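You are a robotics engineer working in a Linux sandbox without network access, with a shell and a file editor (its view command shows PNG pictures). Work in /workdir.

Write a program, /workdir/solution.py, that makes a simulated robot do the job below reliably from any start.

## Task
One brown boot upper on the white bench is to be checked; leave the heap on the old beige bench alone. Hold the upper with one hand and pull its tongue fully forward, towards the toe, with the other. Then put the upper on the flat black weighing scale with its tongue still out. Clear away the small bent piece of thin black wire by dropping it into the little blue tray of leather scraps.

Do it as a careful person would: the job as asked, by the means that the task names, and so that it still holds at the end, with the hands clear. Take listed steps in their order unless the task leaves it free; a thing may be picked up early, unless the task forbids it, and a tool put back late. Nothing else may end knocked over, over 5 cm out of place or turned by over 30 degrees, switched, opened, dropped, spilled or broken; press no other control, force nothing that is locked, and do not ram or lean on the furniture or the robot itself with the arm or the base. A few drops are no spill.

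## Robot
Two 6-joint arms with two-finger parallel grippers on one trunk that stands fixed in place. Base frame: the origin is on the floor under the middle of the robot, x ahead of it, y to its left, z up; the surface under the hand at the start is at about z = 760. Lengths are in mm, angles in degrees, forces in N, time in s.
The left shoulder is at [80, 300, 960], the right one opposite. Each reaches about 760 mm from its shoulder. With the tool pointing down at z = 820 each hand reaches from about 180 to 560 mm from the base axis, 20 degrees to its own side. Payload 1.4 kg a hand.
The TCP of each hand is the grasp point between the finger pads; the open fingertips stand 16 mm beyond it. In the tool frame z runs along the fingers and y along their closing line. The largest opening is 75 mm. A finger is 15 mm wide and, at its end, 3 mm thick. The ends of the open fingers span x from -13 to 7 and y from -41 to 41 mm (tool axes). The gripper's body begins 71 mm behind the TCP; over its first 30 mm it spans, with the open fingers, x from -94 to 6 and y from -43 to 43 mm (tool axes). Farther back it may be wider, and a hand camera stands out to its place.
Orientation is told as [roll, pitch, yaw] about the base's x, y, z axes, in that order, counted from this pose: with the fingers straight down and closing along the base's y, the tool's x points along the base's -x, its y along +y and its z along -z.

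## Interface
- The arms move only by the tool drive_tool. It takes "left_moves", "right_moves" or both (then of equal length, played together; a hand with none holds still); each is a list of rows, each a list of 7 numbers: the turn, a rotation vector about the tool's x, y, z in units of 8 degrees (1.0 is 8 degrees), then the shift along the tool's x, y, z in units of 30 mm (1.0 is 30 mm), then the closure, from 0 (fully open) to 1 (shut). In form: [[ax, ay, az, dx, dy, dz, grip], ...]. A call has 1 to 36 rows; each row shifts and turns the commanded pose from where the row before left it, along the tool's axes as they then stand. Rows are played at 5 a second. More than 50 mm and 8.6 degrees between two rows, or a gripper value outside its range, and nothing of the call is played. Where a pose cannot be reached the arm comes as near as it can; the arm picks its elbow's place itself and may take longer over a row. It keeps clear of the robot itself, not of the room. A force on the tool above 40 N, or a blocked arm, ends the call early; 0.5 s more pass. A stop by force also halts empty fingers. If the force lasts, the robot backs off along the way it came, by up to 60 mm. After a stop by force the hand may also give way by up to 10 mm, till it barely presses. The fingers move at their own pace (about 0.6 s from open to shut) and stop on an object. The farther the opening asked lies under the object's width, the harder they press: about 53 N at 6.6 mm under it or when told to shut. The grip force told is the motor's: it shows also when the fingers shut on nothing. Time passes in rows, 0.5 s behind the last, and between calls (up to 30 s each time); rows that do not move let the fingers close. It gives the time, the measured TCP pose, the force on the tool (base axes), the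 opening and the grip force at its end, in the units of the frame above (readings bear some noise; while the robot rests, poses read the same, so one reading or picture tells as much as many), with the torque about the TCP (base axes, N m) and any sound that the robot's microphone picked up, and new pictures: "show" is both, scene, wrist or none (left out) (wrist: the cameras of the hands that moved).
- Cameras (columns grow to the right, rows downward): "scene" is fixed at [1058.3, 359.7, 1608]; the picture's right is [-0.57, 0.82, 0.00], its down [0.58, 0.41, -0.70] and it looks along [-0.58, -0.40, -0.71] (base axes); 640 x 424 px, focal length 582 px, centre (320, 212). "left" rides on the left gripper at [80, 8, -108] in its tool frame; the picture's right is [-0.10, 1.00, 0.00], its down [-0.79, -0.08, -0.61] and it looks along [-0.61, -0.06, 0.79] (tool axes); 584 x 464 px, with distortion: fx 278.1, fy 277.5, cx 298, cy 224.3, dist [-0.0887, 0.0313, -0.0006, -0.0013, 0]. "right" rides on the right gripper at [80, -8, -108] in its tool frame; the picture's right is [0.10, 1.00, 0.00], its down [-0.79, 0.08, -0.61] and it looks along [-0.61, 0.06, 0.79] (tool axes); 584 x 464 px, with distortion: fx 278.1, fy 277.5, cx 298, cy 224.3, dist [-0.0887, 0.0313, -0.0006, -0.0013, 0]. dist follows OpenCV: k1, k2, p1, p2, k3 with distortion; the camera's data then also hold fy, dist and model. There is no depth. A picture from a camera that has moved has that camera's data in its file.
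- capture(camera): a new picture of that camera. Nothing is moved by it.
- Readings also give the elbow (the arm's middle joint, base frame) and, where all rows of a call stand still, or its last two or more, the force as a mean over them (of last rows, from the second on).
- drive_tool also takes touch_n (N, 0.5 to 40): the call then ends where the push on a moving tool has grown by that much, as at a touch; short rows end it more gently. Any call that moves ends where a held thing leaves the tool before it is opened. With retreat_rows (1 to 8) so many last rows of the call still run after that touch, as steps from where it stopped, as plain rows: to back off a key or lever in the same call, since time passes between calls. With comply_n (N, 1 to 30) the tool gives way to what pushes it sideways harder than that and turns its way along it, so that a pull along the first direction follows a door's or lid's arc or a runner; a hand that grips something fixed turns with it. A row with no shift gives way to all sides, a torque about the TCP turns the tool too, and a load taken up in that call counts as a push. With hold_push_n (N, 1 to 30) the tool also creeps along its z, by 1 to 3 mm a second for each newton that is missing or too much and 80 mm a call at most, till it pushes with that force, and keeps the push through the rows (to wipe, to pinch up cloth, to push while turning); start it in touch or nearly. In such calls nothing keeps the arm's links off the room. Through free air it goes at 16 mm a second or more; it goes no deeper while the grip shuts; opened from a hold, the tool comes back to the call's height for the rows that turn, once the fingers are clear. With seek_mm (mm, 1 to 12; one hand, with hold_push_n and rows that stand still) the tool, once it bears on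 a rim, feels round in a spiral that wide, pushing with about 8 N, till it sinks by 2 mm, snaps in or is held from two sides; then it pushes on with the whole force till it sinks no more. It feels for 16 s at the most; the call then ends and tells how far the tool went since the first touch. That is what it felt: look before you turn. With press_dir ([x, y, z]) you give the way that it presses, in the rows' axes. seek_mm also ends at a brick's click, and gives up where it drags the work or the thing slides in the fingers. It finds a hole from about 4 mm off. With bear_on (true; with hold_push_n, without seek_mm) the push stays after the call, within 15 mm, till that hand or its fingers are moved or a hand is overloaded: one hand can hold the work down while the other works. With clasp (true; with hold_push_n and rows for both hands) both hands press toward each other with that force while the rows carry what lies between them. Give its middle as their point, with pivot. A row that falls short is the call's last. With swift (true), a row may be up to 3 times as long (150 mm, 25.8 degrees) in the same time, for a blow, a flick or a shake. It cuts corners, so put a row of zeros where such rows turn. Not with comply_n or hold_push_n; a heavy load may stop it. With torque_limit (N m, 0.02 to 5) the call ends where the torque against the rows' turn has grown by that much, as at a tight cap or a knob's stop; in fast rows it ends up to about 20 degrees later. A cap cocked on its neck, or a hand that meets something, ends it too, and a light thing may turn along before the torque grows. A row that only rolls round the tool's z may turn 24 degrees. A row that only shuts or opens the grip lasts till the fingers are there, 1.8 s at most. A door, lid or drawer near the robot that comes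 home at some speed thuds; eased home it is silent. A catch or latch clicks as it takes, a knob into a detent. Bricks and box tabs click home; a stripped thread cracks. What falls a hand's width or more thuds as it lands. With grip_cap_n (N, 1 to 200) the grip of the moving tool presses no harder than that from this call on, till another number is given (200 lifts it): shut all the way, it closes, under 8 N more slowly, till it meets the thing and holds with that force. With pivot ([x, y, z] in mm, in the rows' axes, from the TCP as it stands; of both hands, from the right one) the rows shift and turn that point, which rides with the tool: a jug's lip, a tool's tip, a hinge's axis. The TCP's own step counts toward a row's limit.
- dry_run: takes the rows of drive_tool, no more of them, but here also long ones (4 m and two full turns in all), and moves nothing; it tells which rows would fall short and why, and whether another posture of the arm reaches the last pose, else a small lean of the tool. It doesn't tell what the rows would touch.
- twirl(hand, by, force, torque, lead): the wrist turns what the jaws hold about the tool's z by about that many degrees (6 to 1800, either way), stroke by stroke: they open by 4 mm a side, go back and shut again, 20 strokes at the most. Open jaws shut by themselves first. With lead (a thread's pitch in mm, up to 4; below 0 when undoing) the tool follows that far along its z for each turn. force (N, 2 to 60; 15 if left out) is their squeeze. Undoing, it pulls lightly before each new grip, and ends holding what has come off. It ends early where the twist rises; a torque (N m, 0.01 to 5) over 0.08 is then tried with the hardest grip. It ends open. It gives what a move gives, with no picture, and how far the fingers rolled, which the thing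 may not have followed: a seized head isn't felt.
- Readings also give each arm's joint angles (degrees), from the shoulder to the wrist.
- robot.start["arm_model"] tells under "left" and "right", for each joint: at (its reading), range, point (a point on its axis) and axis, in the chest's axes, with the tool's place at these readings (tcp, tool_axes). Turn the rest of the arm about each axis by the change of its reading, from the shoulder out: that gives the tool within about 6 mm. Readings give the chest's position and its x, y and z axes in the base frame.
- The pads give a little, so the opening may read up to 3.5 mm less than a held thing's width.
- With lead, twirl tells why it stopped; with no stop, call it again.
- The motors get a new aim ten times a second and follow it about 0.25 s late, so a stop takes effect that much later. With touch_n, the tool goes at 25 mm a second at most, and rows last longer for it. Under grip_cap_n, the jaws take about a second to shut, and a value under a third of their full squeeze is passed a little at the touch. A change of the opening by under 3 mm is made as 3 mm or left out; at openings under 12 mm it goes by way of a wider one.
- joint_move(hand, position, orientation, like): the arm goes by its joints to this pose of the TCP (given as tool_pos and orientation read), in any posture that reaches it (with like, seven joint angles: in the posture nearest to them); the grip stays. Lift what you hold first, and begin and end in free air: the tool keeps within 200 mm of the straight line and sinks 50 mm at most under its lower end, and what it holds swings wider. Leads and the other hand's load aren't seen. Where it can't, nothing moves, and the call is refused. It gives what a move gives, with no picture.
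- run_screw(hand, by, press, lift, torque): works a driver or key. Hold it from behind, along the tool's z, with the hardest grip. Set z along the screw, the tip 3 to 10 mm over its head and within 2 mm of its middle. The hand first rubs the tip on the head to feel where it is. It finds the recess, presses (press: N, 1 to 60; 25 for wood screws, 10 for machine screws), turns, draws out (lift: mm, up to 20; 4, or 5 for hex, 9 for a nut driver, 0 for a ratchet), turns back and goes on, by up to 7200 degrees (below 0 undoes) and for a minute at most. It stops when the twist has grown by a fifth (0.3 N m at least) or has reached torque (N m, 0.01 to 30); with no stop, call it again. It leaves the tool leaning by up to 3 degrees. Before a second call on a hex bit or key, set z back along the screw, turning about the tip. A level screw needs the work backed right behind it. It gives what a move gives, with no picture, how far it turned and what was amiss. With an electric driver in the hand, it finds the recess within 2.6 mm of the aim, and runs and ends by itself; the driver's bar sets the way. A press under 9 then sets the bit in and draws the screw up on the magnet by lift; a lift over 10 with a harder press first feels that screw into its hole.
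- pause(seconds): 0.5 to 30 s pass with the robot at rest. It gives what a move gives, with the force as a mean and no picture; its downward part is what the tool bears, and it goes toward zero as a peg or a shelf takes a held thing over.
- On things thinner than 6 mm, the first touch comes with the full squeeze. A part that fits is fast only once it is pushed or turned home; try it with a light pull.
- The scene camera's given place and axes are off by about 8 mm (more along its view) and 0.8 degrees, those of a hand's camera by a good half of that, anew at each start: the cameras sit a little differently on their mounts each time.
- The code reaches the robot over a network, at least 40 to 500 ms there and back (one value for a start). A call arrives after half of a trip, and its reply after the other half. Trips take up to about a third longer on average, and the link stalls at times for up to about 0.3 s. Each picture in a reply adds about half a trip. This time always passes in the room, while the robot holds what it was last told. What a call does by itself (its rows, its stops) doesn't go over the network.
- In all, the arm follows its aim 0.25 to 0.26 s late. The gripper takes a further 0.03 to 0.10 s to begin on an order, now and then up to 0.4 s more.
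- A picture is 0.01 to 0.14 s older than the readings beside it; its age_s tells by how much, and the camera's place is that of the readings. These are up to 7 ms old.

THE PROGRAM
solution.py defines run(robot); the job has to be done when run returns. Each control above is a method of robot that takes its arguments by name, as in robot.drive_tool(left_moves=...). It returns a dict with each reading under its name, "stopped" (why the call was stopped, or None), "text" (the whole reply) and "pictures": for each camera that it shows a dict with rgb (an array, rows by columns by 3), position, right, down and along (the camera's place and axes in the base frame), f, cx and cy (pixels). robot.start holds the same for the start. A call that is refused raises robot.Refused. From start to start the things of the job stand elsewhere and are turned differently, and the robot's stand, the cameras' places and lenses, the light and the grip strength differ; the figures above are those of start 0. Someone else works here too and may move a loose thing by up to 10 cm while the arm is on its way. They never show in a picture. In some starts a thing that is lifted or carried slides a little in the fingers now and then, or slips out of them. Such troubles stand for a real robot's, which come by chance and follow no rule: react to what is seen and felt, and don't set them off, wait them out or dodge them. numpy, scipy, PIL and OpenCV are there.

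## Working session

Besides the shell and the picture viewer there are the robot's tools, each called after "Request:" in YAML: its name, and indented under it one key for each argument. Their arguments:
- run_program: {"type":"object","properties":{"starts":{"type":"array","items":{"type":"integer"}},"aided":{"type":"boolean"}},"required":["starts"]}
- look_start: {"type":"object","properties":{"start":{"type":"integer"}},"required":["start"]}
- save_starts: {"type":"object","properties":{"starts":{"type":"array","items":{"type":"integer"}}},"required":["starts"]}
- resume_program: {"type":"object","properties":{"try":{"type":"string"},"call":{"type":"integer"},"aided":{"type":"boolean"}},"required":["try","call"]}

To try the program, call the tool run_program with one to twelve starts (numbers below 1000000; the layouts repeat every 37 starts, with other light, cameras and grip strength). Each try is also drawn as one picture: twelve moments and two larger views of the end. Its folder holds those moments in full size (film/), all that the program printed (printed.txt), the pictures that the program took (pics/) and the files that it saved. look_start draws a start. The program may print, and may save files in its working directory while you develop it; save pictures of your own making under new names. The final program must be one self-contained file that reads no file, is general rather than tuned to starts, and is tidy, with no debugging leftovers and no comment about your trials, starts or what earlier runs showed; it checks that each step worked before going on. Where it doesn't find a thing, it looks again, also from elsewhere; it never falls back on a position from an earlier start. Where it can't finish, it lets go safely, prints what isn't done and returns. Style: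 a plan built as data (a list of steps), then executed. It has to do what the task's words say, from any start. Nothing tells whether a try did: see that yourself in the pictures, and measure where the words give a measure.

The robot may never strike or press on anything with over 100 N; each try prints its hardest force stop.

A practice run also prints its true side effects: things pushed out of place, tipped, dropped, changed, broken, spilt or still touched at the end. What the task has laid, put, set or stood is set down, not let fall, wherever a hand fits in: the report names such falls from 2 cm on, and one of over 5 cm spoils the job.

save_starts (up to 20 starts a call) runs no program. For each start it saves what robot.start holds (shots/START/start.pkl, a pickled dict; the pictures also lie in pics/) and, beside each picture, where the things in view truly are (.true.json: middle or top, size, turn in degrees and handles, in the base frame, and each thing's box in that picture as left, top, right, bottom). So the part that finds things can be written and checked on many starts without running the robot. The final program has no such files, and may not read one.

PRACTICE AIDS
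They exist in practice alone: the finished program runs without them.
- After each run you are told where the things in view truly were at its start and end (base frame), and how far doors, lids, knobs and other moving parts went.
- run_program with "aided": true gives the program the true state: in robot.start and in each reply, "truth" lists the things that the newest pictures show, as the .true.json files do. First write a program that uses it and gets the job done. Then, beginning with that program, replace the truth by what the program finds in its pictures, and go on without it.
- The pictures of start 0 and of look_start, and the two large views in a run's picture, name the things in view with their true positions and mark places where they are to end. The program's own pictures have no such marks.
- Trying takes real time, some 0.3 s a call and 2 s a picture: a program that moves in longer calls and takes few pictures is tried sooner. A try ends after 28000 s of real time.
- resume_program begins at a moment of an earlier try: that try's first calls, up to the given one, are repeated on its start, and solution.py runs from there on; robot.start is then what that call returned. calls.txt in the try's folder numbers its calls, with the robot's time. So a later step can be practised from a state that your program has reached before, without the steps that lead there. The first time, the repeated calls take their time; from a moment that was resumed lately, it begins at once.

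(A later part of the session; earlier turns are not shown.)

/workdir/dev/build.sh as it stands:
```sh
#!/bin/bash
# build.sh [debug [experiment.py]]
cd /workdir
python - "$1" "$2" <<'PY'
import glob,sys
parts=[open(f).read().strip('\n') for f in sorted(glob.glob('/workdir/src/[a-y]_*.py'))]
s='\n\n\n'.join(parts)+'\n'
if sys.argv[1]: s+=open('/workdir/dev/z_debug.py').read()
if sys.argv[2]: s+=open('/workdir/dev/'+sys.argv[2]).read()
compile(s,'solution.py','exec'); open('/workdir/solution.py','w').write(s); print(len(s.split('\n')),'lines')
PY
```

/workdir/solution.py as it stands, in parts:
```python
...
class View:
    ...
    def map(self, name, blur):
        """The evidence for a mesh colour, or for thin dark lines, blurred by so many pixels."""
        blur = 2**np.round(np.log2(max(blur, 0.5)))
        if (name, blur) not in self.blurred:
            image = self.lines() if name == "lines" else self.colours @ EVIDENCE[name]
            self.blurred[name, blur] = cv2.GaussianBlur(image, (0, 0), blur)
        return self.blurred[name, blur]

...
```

```bash
cd /workdir; cat src/f_world.py src/g_job.py
```

```text
# ----------------------------------------------------------------------------------------------
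# Keeping track of the things
# ----------------------------------------------------------------------------------------------

CAMERAS = ("scene", "left", "right")
SURE = {"boot": 0.42, "scale": 0.55, "tray": 0.4, "wire": 0.78}  # the quality that is believed
FOOTPRINTS = [(name, box(np.linspace(*x, 18), np.linspace(*y, 16), (0,)), height, risk)
              for name, x, y, height, risk in (
                  ("scale", (-110, 110), (-85, 85), SCALE_HEIGHT, 0),
                  ("scale", (-94, -78), (-63, -47), SCALE_HEIGHT, 2),  # its tare button
                  ("tray", (-45, 45), (-60, 60), TRAY_HEIGHT, 2),
                  ("wire", (-30, 30), (-18, 18), 27, 1))]
# The doubt about a thing's x, y, yaw and tongue, and about a hand's height and lean as it looks.
UNKNOWN, NEARBY = (1e3, 1e3, 1e4, 8), (60, 60, 15, 8)
HELD, CARRIED, SWUNG = (20, 20, 7, 8), (20, 20, 8, 1), (15, 15, 6, 30)
BIAS_DOUBT = {"boot": (15, 3), "scale": (10, 2), "tray": (15, 4), "wire": (12, 2)}
ON_THE_BENCH = (0.3, 0.3)
FIXED = 0.01


class World:
    """What the cameras have shown. Places are those to which the last hand to look would go."""

    def __init__(self, robot, arms):
        self.robot, self.arms = robot, arms
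        self.sights, self.seen_by = {}, {}
        self.scene_bias = np.zeros(6)
        self.clutter = np.zeros((0, 2))
        self.chance = np.random.default_rng(0)
        first = {name: View(robot.start["pictures"][name], name, robot.start) for name in CAMERAS}
        self.whites = {name: view.white for name, view in first.items()}
        self.votes = {hand: [first[hand].finger_votes()] for hand in SIDE}

    def knows(self, *names):
        return all(name in self.sights for name in names)

    def level(self, name):
        """The height of what a thing stands on."""
        if name == "boot" and self.knows("boot", "scale"):
            offset = self.sights["boot"].guess[:2] - self.sights["scale"].guess[:2]
            return BENCH + SCALE_HEIGHT * (abs(offset) < [110, 85]).all()
        return BENCH

    def frame(self, name):
        if name == "tongue":
            return self.frame("boot") @ hinge(self.tongue_angle())
        x, y, yaw = self.sights[name].guess[:3]
        return planar(x, y, wrap(2 * yaw) / 2 if name == "scale" else yaw, self.level(name))

    def tongue_angle(self):
        return self.sights["boot"].guess[3]

    def obstacles(self, but=None):
        return [Obstacle(place(self.frame(name), points), height, risk)
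                for name, points, height, risk in FOOTPRINTS if self.knows(name) and name != but]

    def room_from_upper(self, point):
        return clearance(point[None], self.frame("boot"))

    def boot_cloud(self):
        body, tongue = (mesh.quads[::7, 0] for mesh in SHAPES["boot"][0].meshes)
        return np.r_[place(self.frame("boot"), body), place(self.frame("tongue"), tongue),
                     place(self.frame("boot"), body * [1.05, 1.1, 0])]

    def view(self, camera):
        """A new picture. Those of an open hand also show how its camera sits."""
        picture, mount_error = self.robot.capture(camera=camera)["pictures"][camera], (0, 0, 0)
        if camera in SIDE:
            odds = 100 * np.mean(self.votes[camera], 0) - norm(MOUNT_ERRORS / [3.3, 3.5, 5])**2 / 2
            mount_error = MOUNT_ERRORS[np.argmax(odds)]
        view = View(picture, camera, self.arms.readings, self.whites[camera], mount_error)
        if camera in SIDE and self.arms.width(camera) > 25:
            self.votes[camera].append(view.finger_votes())
        return view

    def fit(self, name, view, level, prior, doubt):
        """The sight of a thing, or None. One that agrees with the prior needs less proof."""
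        anywhere, doubt, sights = doubt[0] == UNKNOWN[0], np.array(doubt), []

        def proof(sight):
            change = sight.guess - prior
            agrees = norm(change[:2]) < 35 and abs(wrap(change[2])) < 12
            return sight.quality / SURE[name] / (1 if anywhere else 0.7 if agrees else 1.2)

        for _ in range(2):
            sights += search(view, name, level, prior, doubt, anywhere, self.chance)
            best = max(sights, key=proof)
            if not 0.1 < best.quality < SURE[name] + 0.1:
                break
        if proof(best) <= 1:
            return None
        return best.thing.sharpen(view, best, level, prior, doubt) if name == "wire" else best

    def spot(self, name, view, doubt, bias_doubt=None):
        """Look for a thing in a view, and note it and the camera's bias if it shows."""
        if view.name in SIDE:
            bias, (height, lean) = self.arms.bias[view.name], bias_doubt or BIAS_DOUBT[name]
        else:
            first = name == "boot" and not self.sights  # this sets the scene camera's height
            bias, height, lean = self.scene_bias, 10 if first else FIXED, FIXED
        if name == "scale" and self.knows("boot"):
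            view = view.without(self.boot_cloud() - bias[:3])
        known = self.sights[name].guess[:4] if self.knows(name) else (600, 0, 0, 0)
        sight = self.fit(name, view, self.level(name), np.r_[known, bias],
                         (*doubt, FIXED, FIXED, height, lean, lean, FIXED))
        if sight:
            self.sights[name], self.seen_by[name], bias[:] = sight, view.name, sight.guess[4:]
        return sight is not None

    def look(self, name, camera, doubt=NEARBY, bias_doubt=None):
        return self.spot(name, self.view(camera), doubt, bias_doubt)

    def refresh(self):
        """Look again at the things that the upper leaves free, and elsewhere if they seem gone."""
        view = self.view("scene")
        for name in ("scale", "tray", "wire"):
            if self.knows(name) and self.room_from_upper(self.frame(name)[:2, 3]) > 90:
                if not self.spot(name, view, NEARBY) or self.sights[name].quality < SURE[name]:
                    self.spot(name, view, UNKNOWN)

    def held_upper(self, tool, grip):
        """The pose of the upper in a hand: the hand tells its height, the scene camera the rest."""
        view, guess, boot = self.view("scene"), self.sights["boot"].guess, tool @ inv(grip)
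        view.pivot, level = tool[:3, 3] - self.scene_bias[:3], tool[2, 3] - grip[2, 3]
        prior = np.r_[boot[:2, 3], yaw_of(boot), guess[3], self.scene_bias]
        sight = self.fit("boot", view, level, prior, (*CARRIED, FIXED, FIXED, FIXED, 5, 5, FIXED))
        if sight:
            boot = (view.camera(self.scene_bias) @ inv(view.camera(sight.guess[4:]))
                    @ planar(*sight.guess[:3], level))
        guess[:3] = *boot[:2, 3], yaw_of(boot)
        return boot

    def align_scene(self):
        """Shift what the scene camera tells so that it shows the upper where a hand has it."""
        known = self.sights["boot"].guess[:4]
        sight = self.fit("boot", self.view("scene"), self.level("boot"),
                         np.r_[known, self.scene_bias], (*NEARBY, *[FIXED] * 6))
        if sight and norm(known[:2] - sight.guess[:2]) < 80:
            offset = known[:2] - sight.guess[:2]
            self.scene_bias[:2] += offset
            for name, camera in self.seen_by.items():
                if camera == "scene" and name != "boot":
                    self.sights[name].guess[:2] += offset

    def scan(self, names, cameras):
        """Look for things all over the pictures of some cameras; return those not found."""
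        for camera in cameras:
            if names:
                view = self.view(camera)
                names = [name for name in names if not self.spot(name, view, UNKNOWN)]
        return names

    def find(self, names):
        """Find things, if need be from more places, and park the hands; return those not found."""
        names = self.scan(names, CAMERAS)
        for hand in ("right", "left"):
            self.arms.park(hand)
        for hand, flip in (("right", np.eye(4)), ("left", MIRROR)):
            for lookout in LOOKOUTS:
                if names:
                    self.arms.travel(hand, flip @ lookout @ flip)
                    names = self.scan(names, (hand, "scene"))
            self.arms.park(hand)
        self.forget(names)
        return names

    def forget(self, names):
        for name in names:
            self.sights.pop(name, None)
            self.seen_by.pop(name, None)

    def note_clutter(self):
        """Note where the scene camera shows things that are no part of the job."""
        view = self.view("scene").without(self.boot_cloud() - self.scene_bias[:3])
        for points, height, _ in self.obstacles():
            view = view.without(np.r_[points, points + [0, 0, height]] - self.scene_bias[:3])
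        spots = view.clutter() + self.scene_bias[:2]
        self.clutter = spots[[self.room_from_upper(spot) > 25 for spot in spots]]


# ----------------------------------------------------------------------------------------------
# The job
# ----------------------------------------------------------------------------------------------

# How far the fingers open for a thing, how hard they squeeze it, and how wide they then stand.
Pinch = namedtuple("Pinch", "opening squeeze least most")
PINCHES = {"boot": Pinch(40, FULL_SQUEEZE, 3, 16), "tongue": Pinch(60, 20, 6, 34),
           "wire": Pinch(66, FULL_SQUEEZE, 1, 12)}
TONGUE_OUT = 68.0
SOLE = box((-130, 130), (-40, 40), (0,))
TOW_LEAD, TOW_PRESS = 35.0, 30.0
PAN_CENTRE = 18.0  # ahead of the middle of the scale


class Job:
    def __init__(self, robot):
        self.arms = Arms(robot)
        self.world = World(robot, self.arms)
        self.held = None  # the grip on the upper
        self.failed = []  # grips that were tried in vain, each with where the upper stood
        self.fetches = 0
        self.presented = False  # whether the held upper was stood where it is for the right hand
        self.wire_source = None  # the tool's pose where it took the wire
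        self.wire_dropped = False  # whether it was last let go over the tray

    # Aiming and gripping

    def aim_at(self, part, grip):
        """The hand's goal, from a new look with its own camera."""
        name, doubt = ("boot", HELD) if part == "tongue" else (part, NEARBY)
        if not self.world.look(name, grip.hand, doubt):
            raise Setback(f"the {grip.hand} hand does not see the {part} where it was")
        return self.world.frame(part) @ grip.tool

    def hover_over(self, part, grip, opening):
        self.arms.travel(grip.hand, hover(grip.hand, self.world.frame(part) @ grip.tool))
        self.arms.set_width(grip.hand, opening)
        self.aim_at(part, grip)
        if part == "boot":
            self.world.align_scene()

    def close_in(self, part, grip, distances, margin=0):
        """Bring a hand nearer and nearer to its grip, aiming anew each time; return its goal."""
        goal = self.world.frame(part) @ grip.tool
        for distance in distances:
            for _ in range(3):
                if ease(grip.hand, self.arms.as_read(grip.hand, goal)) < margin:
                    raise Setback(f"the {part} is out of reach")
                self.arms.settle(grip.hand, backed(goal, distance), within=3 + distance / 25)
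                before, goal = goal, self.aim_at(part, grip)
                if apart(before, goal) > 25 + distance / 4:
                    raise Setback(f"the {part} is no longer where it was")
                if apart(before, goal) < 5 + distance / 8:
                    break
        return goal

    def shut_on(self, part, hand):
        self.arms.set_width(hand, 0, PINCHES[part].squeeze)
        if not self.is_pinching(part, hand):
            raise Setback(f"the {hand} hand missed the {part}")

    def is_pinching(self, part, hand):
        return PINCHES[part].least < self.arms.width(hand) < PINCHES[part].most

    # Handling the upper

    def usable(self, grips):
        boot = self.world.frame("boot")
        return [grip for grip in grips
                if not any(grip is tried and apart(boot, at) < 40 for tried, at in self.failed)]

    def best_hold(self):
        return cheapest(self.usable(HOLDS), lambda grip: grip_cost(grip, self.world.frame("boot")))

    def take_upper(self, grip):
        self.failed.append((grip, self.world.frame("boot")))
        self.hover_over("boot", grip, PINCHES["boot"].opening)
        self.close_in("boot", grip, (STAND_OFF, 0))
        self.shut_on("boot", grip.hand)
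        self.held, self.failed = grip, []
        self.check_hold()

    def check_hold(self):
        """See how the upper sits in the fingers, and return its pose."""
        hand = self.held.hand
        if not self.is_pinching("boot", hand):
            raise Setback("the upper slipped out")
        boot = self.world.held_upper(self.arms.tool(hand), self.held.tool)
        self.held = Grip(hand, inv(boot) @ self.arms.tool(hand))
        return boot

    def carry_upper(self, end):
        """Lift the held upper a little, carry it under the scene camera's eye and set it down."""
        hand, start = self.held.hand, self.world.frame("boot")
        self.held = Grip(hand, inv(start) @ self.arms.tool(hand))
        obstacles = self.world.obstacles() + [Obstacle(self.world.clutter, 0, 1)]
        path, widths = carry_path(self.held, start, end, obstacles, DETOURS), []
        for leg in [[raised(start, LIFT)], *np.split(path[:-1], 4)]:
            self.arms.follow(hand, leg @ self.held.tool, 15)
            for _ in range(2):
                sag = leg[-1][2, 3] - place(self.check_hold(), SOLE)[:, 2].min()
                widths.append(self.arms.width(hand))
                over_bare_bench = leg[-1][2, 3] < BENCH + LIFT + 1
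                if over_bare_bench and abs(widths[-1] - widths[0]) > 1.3:
                    raise Setback("the upper slides in the fingers")
                if sag < 12:
                    break
                self.arms.follow(hand, [leg[-1] @ self.held.tool], 15)
        self.arms.settle(hand, raised(end, 15) @ self.held.tool, pace=10, within=5)
        self.arms.touch_down(hand)
        self.check_hold()

    def let_go(self):
        """Open the hand that holds the upper, and take it away."""
        hand, self.held = self.held.hand, None
        self.arms.set_width(hand, PINCHES["boot"].opening)
        self.arms.park(hand)

    def tow_upper(self, hook, path):
        """Rest shut fingertips in the upper's throat and slide it over the bench."""
        self.failed.append((hook, self.world.frame("boot")))
        self.hover_over("boot", hook, 0)
        goal = self.close_in("boot", hook, (STAND_OFF, 20))
        boot = self.world.frame("boot")
        if apart(boot, path[0]) > 40:
            raise Setback("the upper is no longer where it was")
        self.arms.settle(hook.hand, raised(goal, 5))
        self.arms.touch_down(hook.hand)
        # The soft arm has to be led below and ahead of the throat, and eased back at the end.
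        path = shifted(path, (boot - path[0])[:3, 3])
        pulling = path @ shifted(hook.tool, [15 + TOW_LEAD, 0, -10 - TOW_PRESS])
        pulling[0] = boot @ shifted(hook.tool, [20, 0, -10 - TOW_PRESS])
        away = path[-1] @ shifted(hook.tool, np.array([[12, 0, -10], [10, 0, 40]]))
        self.arms.follow(hook.hand, [*pulling, *away], 10)
        self.arms.park(hook.hand)

    def place_on_scale(self):
        """The pose that the upper is to have."""
        return self.world.frame("scale") @ planar(PAN_CENTRE, 0, TURN_ON_SCALE, SCALE_HEIGHT)

    # The steps, each with its check

    def survey(self):
        self.world.find(["boot", "scale", "tray", "wire"])
        if self.world.knows("boot"):
            self.world.refresh()
            self.world.note_clutter()

    def upper_and_scale_found(self):
        return self.world.knows("boot", "scale")

    def fetch_upper(self):
        boot = self.world.frame("boot")
        obstacles, clutter = self.world.obstacles(), self.world.clutter
        spot_costs = turning_costs(obstacles, clutter)
        turn = best_turn(self.usable(TURNS), boot, spot_costs, obstacles)
        tow = best_tow(self.usable(HOOKS), boot, spot_costs, obstacles, clutter)
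        self.fetches += 1
        if tow and not (turn and turn.cost < tow.cost):
            self.tow_upper(tow.grip, tow.path)
        elif turn:
            self.take_upper(turn.grip)
            self.carry_upper(turn.path[-1])
            self.let_go()
        if self.world.find(["boot"]):
            raise Setback("the upper is not to be seen")

    def upper_in_reach(self):
        """A strained hold will do only where fetching has not led to a better one."""
        hold = self.best_hold()
        return bool(hold) and grip_cost(hold, self.world.frame("boot")) < 1.2 + self.fetches

    def hold_upper(self):
        self.presented = False
        self.take_upper(self.best_hold())

    def upper_held(self):
        return self.held is not None and self.is_pinching("boot", "left")

    def present_tongue(self):
        obstacles, work = self.world.obstacles(), working_cost(SPOTS)
        costs = crowding(SPOTS, obstacles, self.world.clutter) + np.where(work < 2, work, np.inf)
        move = best_move(HOLDS[:1], [0], self.world.frame("boot"), costs, obstacles)
        if move is None:
            raise Setback("there is no place to work on the upper")
        self.carry_upper(move.path[-1])
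        self.presented = True

    def tongue_in_reach(self):
        """A strained pull will do only where the upper was stood for it."""
        limit = np.inf if self.presented else 1.5
        return self.tongue_out() or working_cost(self.world.frame("boot")) < limit

    def pull_tongue(self):
        grip = cheapest(PULLS, lambda grip: pull_cost(grip, self.world.frame("boot")))
        if grip is None:
            raise Setback("the tongue is out of reach")
        self.hover_over("tongue", grip, PINCHES["tongue"].opening)
        self.close_in("tongue", grip, (STAND_OFF, 0))
        self.shut_on("tongue", "right")
        pinch = inv(self.world.frame("tongue")) @ self.arms.tool("right")
        angles = np.linspace(self.world.tongue_angle(), TONGUE_TRAVEL + 7, 13)[1:]
        for leg in np.split(self.world.frame("boot") @ hinge(angles) @ pinch, [5, 9, 11]):
            self.arms.follow("right", leg, 12)
        # The hand stops pressing before it leaves, upwards over the tongue's curled edge.
        pulled = self.arms.tool("right")
        self.arms.set_width("right", 55)
        self.arms.settle("right", raised(pulled, 3), within=6)
        self.arms.follow("right", [raised(backed(pulled, way), 15) for way in (45, STAND_OFF)], 15)
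        self.world.sights["boot"].guess[3] = TONGUE_OUT - 3
        seen = self.world.look("boot", "right", SWUNG)
        self.arms.park("right")
        if not seen:
            self.world.look("boot", "scene", SWUNG)
        self.check_hold()

    def tongue_out(self):
        return self.world.tongue_angle() > TONGUE_OUT

    def weigh_upper(self):
        self.world.refresh()
        if ease("left", self.place_on_scale() @ self.held.tool) < -5:
            self.world.forget(["scale"])
            raise Setback("the scale seems to be out of reach")
        self.carry_upper(self.place_on_scale())

    def upper_on_scale(self):
        distance, angle = gap(self.world.frame("boot"), self.place_on_scale())
        return distance < (20 if self.held else 35) and angle < 15

    def release_upper(self):
        self.let_go()
        self.world.look("boot", "scene")

    def upper_done(self):
        return (self.upper_and_scale_found() and self.held is None and self.upper_on_scale()
                and self.tongue_out())

    def find_wire(self):
        self.world.find(["tray", "wire"])

    def wire_and_tray_found(self):
        return self.world.knows("tray", "wire")

    def pick_wire(self):
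        grip = best_wire_grip(self.world.frame("wire"), self.world.sights["wire"].thing,
                              self.world.obstacles(but="wire"), self.arms.bias["right"])
        if grip is None:
            raise Setback("the wire is out of reach")
        self.hover_over("wire", grip, PINCHES["wire"].opening)
        goal = self.close_in("wire", grip, (STAND_OFF + 15, 40))
        for _ in range(3):
            self.arms.settle("right", raised(goal, 25))
            self.arms.feel_bench("right")
            self.world.look("wire", "right", bias_doubt=ON_THE_BENCH)
            goal = self.world.frame("wire") @ grip.tool
            miss = gap(goal, self.arms.tool("right"))[0]
            if miss > 40:
                raise Setback("the wire is no longer where it was")
            if miss < 12:
                break
        if self.world.sights["wire"].thing.middle[2] > 15:  # off the bench, nothing is swept up
            self.arms.settle("right", raised(self.arms.tool("right"), 7))
        else:
            self.arms.set_width("right", 20)
            self.arms.touch_down("right")
        self.shut_on("wire", "right")
        self.wire_source, self.wire_dropped = self.arms.tool("right"), False
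        self.arms.settle("right", raised(self.wire_source, 100), within=10)

    def wire_held(self):
        return self.wire_source is not None and self.is_pinching("wire", "right")

    def drop_wire(self):
        self.world.look("tray", "scene")
        lookout = tray_lookout(self.world.frame("tray"))
        self.arms.travel("right", lookout)
        if not self.world.look("tray", "right"):
            raise Setback("the right hand does not see the tray where it was")
        drop = best_drop(self.world.frame("tray"), self.world.obstacles(but="wire"),
                         self.arms.bias["right"])
        if drop is None:
            raise Setback("the tray is out of reach")
        goal = self.close_in("tray", drop, (70, 25), margin=-7)
        self.arms.settle("right", goal, within=5)
        if not self.wire_held():
            raise Setback("the wire slipped out")
        self.arms.set_width("right", 35)
        self.wire_dropped = True
        self.arms.follow("right", [backed(raised(goal, 15), 50), lookout], 15)
        self.arms.set_width("right", 0)
        if not self.wire_held():  # it may have hung on a finger
            self.arms.park("right")
            self.world.forget(self.world.scan(["wire"], ("scene", "right")))
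            if self.world.knows("wire"):
                raise Setback("the wire still shows on the bench")

    def wire_done(self):
        return self.wire_dropped and not (self.wire_held() or self.world.knows("wire"))

    def recover(self):
        """Set down the upper if it is held, take the hands away and look at everything anew."""
        for hand in ("right", "left"):
            with tolerating(f"taking the {hand} hand away"):
                if self.held and self.held.hand == hand:
                    if self.is_pinching("boot", hand):
                        with tolerating("setting the upper down"):
                            self.arms.touch_down(hand)
                    self.let_go()
                elif 0 < self.arms.width(hand) < 35 and not (hand == "right" and self.wire_held()):
                    self.arms.set_width(hand, 45)
                self.arms.park(hand)
        with tolerating("looking round"):
            self.world.find(["boot", "tray"] + ["wire"] * (not self.wire_held()))

    def finish(self):
        """If the wire could not be dropped into the tray, lay it down where it was."""
        if self.wire_held():
            with tolerating("laying the wire down"):
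                self.arms.travel("right", hover("right", self.wire_source))
                self.arms.settle("right", raised(self.wire_source, 14))
                self.arms.touch_down("right")
            with tolerating("letting the wire go"):
                self.arms.set_width("right", 35)
                self.arms.park("right")


Step = namedtuple("Step", "title action check setbacks")  # it is given up after so many setbacks
PLAN = [
    [Step("find the upper and the scale", Job.survey, Job.upper_and_scale_found, 2),
     Step("bring the upper within the left hand's reach", Job.fetch_upper, Job.upper_in_reach, 10),
     Step("hold the upper", Job.hold_upper, Job.upper_held, 8),
     Step("stand it in the right hand's reach", Job.present_tongue, Job.tongue_in_reach, 8),
     Step("pull the tongue fully forward", Job.pull_tongue, Job.tongue_out, 6),
     Step("put the upper on the scale", Job.weigh_upper, Job.upper_on_scale, 8),
     Step("leave it there with its tongue out", Job.release_upper, Job.upper_done, 4)],
    [Step("find the wire and the tray", Job.find_wire, Job.wire_and_tray_found, 2),
     Step("pick up the wire", Job.pick_wire, Job.wire_held, 8),
     Step("drop the wire into the tray", Job.drop_wire, Job.wire_done, 6)],
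]
REPEATS = 4


def carry_out(job, steps):
    """Take each step till its check holds, starting over after a setback. Return those not done."""
    setbacks = [0] * len(steps)
    while True:
        try:
            for number, step in enumerate(steps):
                for _ in range(REPEATS):
                    if steps[-1].check(job) or step.check(job):
                        break
                    step.action(job)
                if not (steps[-1].check(job) or step.check(job)):
                    raise Setback("the check fails")
            return []
        except Setback as trouble:
            print(f"Setback in '{step.title}': {trouble}.")
            job.recover()
            setbacks[number] += 1
            if setbacks[number] == step.setbacks:
                return steps[number:]


def run(robot):
    job = Job(robot)
    undone = [step.title for steps in PLAN for step in carry_out(job, steps)]
    job.finish()
    print("Not done: " + "; ".join(undone) + "." if undone else "All steps are done and checked.")
```

```bash
cd /workdir; cp -r src dev/src_v31; dev/build.sh; python - <<'PY'
import ast,re,collections
s=open('/workdir/solution.py').read()
t=ast.parse(s)
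defs=set()
for n in ast.walk(t):
    if isinstance(n,(ast.FunctionDef,ast.ClassDef)): defs.add(n.name)
for n in t.body:
    if isinstance(n,ast.Assign):
        for tg in n.targets:
            for m in ast.walk(tg):
                if isinstance(m,ast.Name): defs.add(m.id)
    if isinstance(n,(ast.Import,ast.ImportFrom)):
        for a in n.names: defs.add((a.asname or a.name))
for n in ast.walk(t):
    if isinstance(n,ast.Attribute) and isinstance(n.ctx,ast.Store): defs.add(n.attr)
for d in sorted(defs):
    c=len(re.findall(r'\b'+re.escape(d)+r'\b',s))
    if c<2: print('unused?',d,c)
print('max len',max(map(len,s.split('\n'))))
print([w for w in ('truth','open(','pickle','imwrite','debug','trial','start 0') if w in s])
PY
python -m pyflakes solution.py 2>&1 | head; python -c "import solution; print('ok')"; tail -5 solution.py; md5sum solution.py; rm -rf __pycache__
```

```text
1665 lines
unused? run 1
max len 100
[]
python3.13: No module named pyflakes
ok
def run(robot):
    job = Job(robot)
    undone = [step.title for steps in PLAN for step in carry_out(job, steps)]
    job.finish()
    print("Not done: " + "; ".join(undone) + "." if undone else "All steps are done and checked.")
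21b1b78783d486d0290cb75ffa948ccc  solution.py
```

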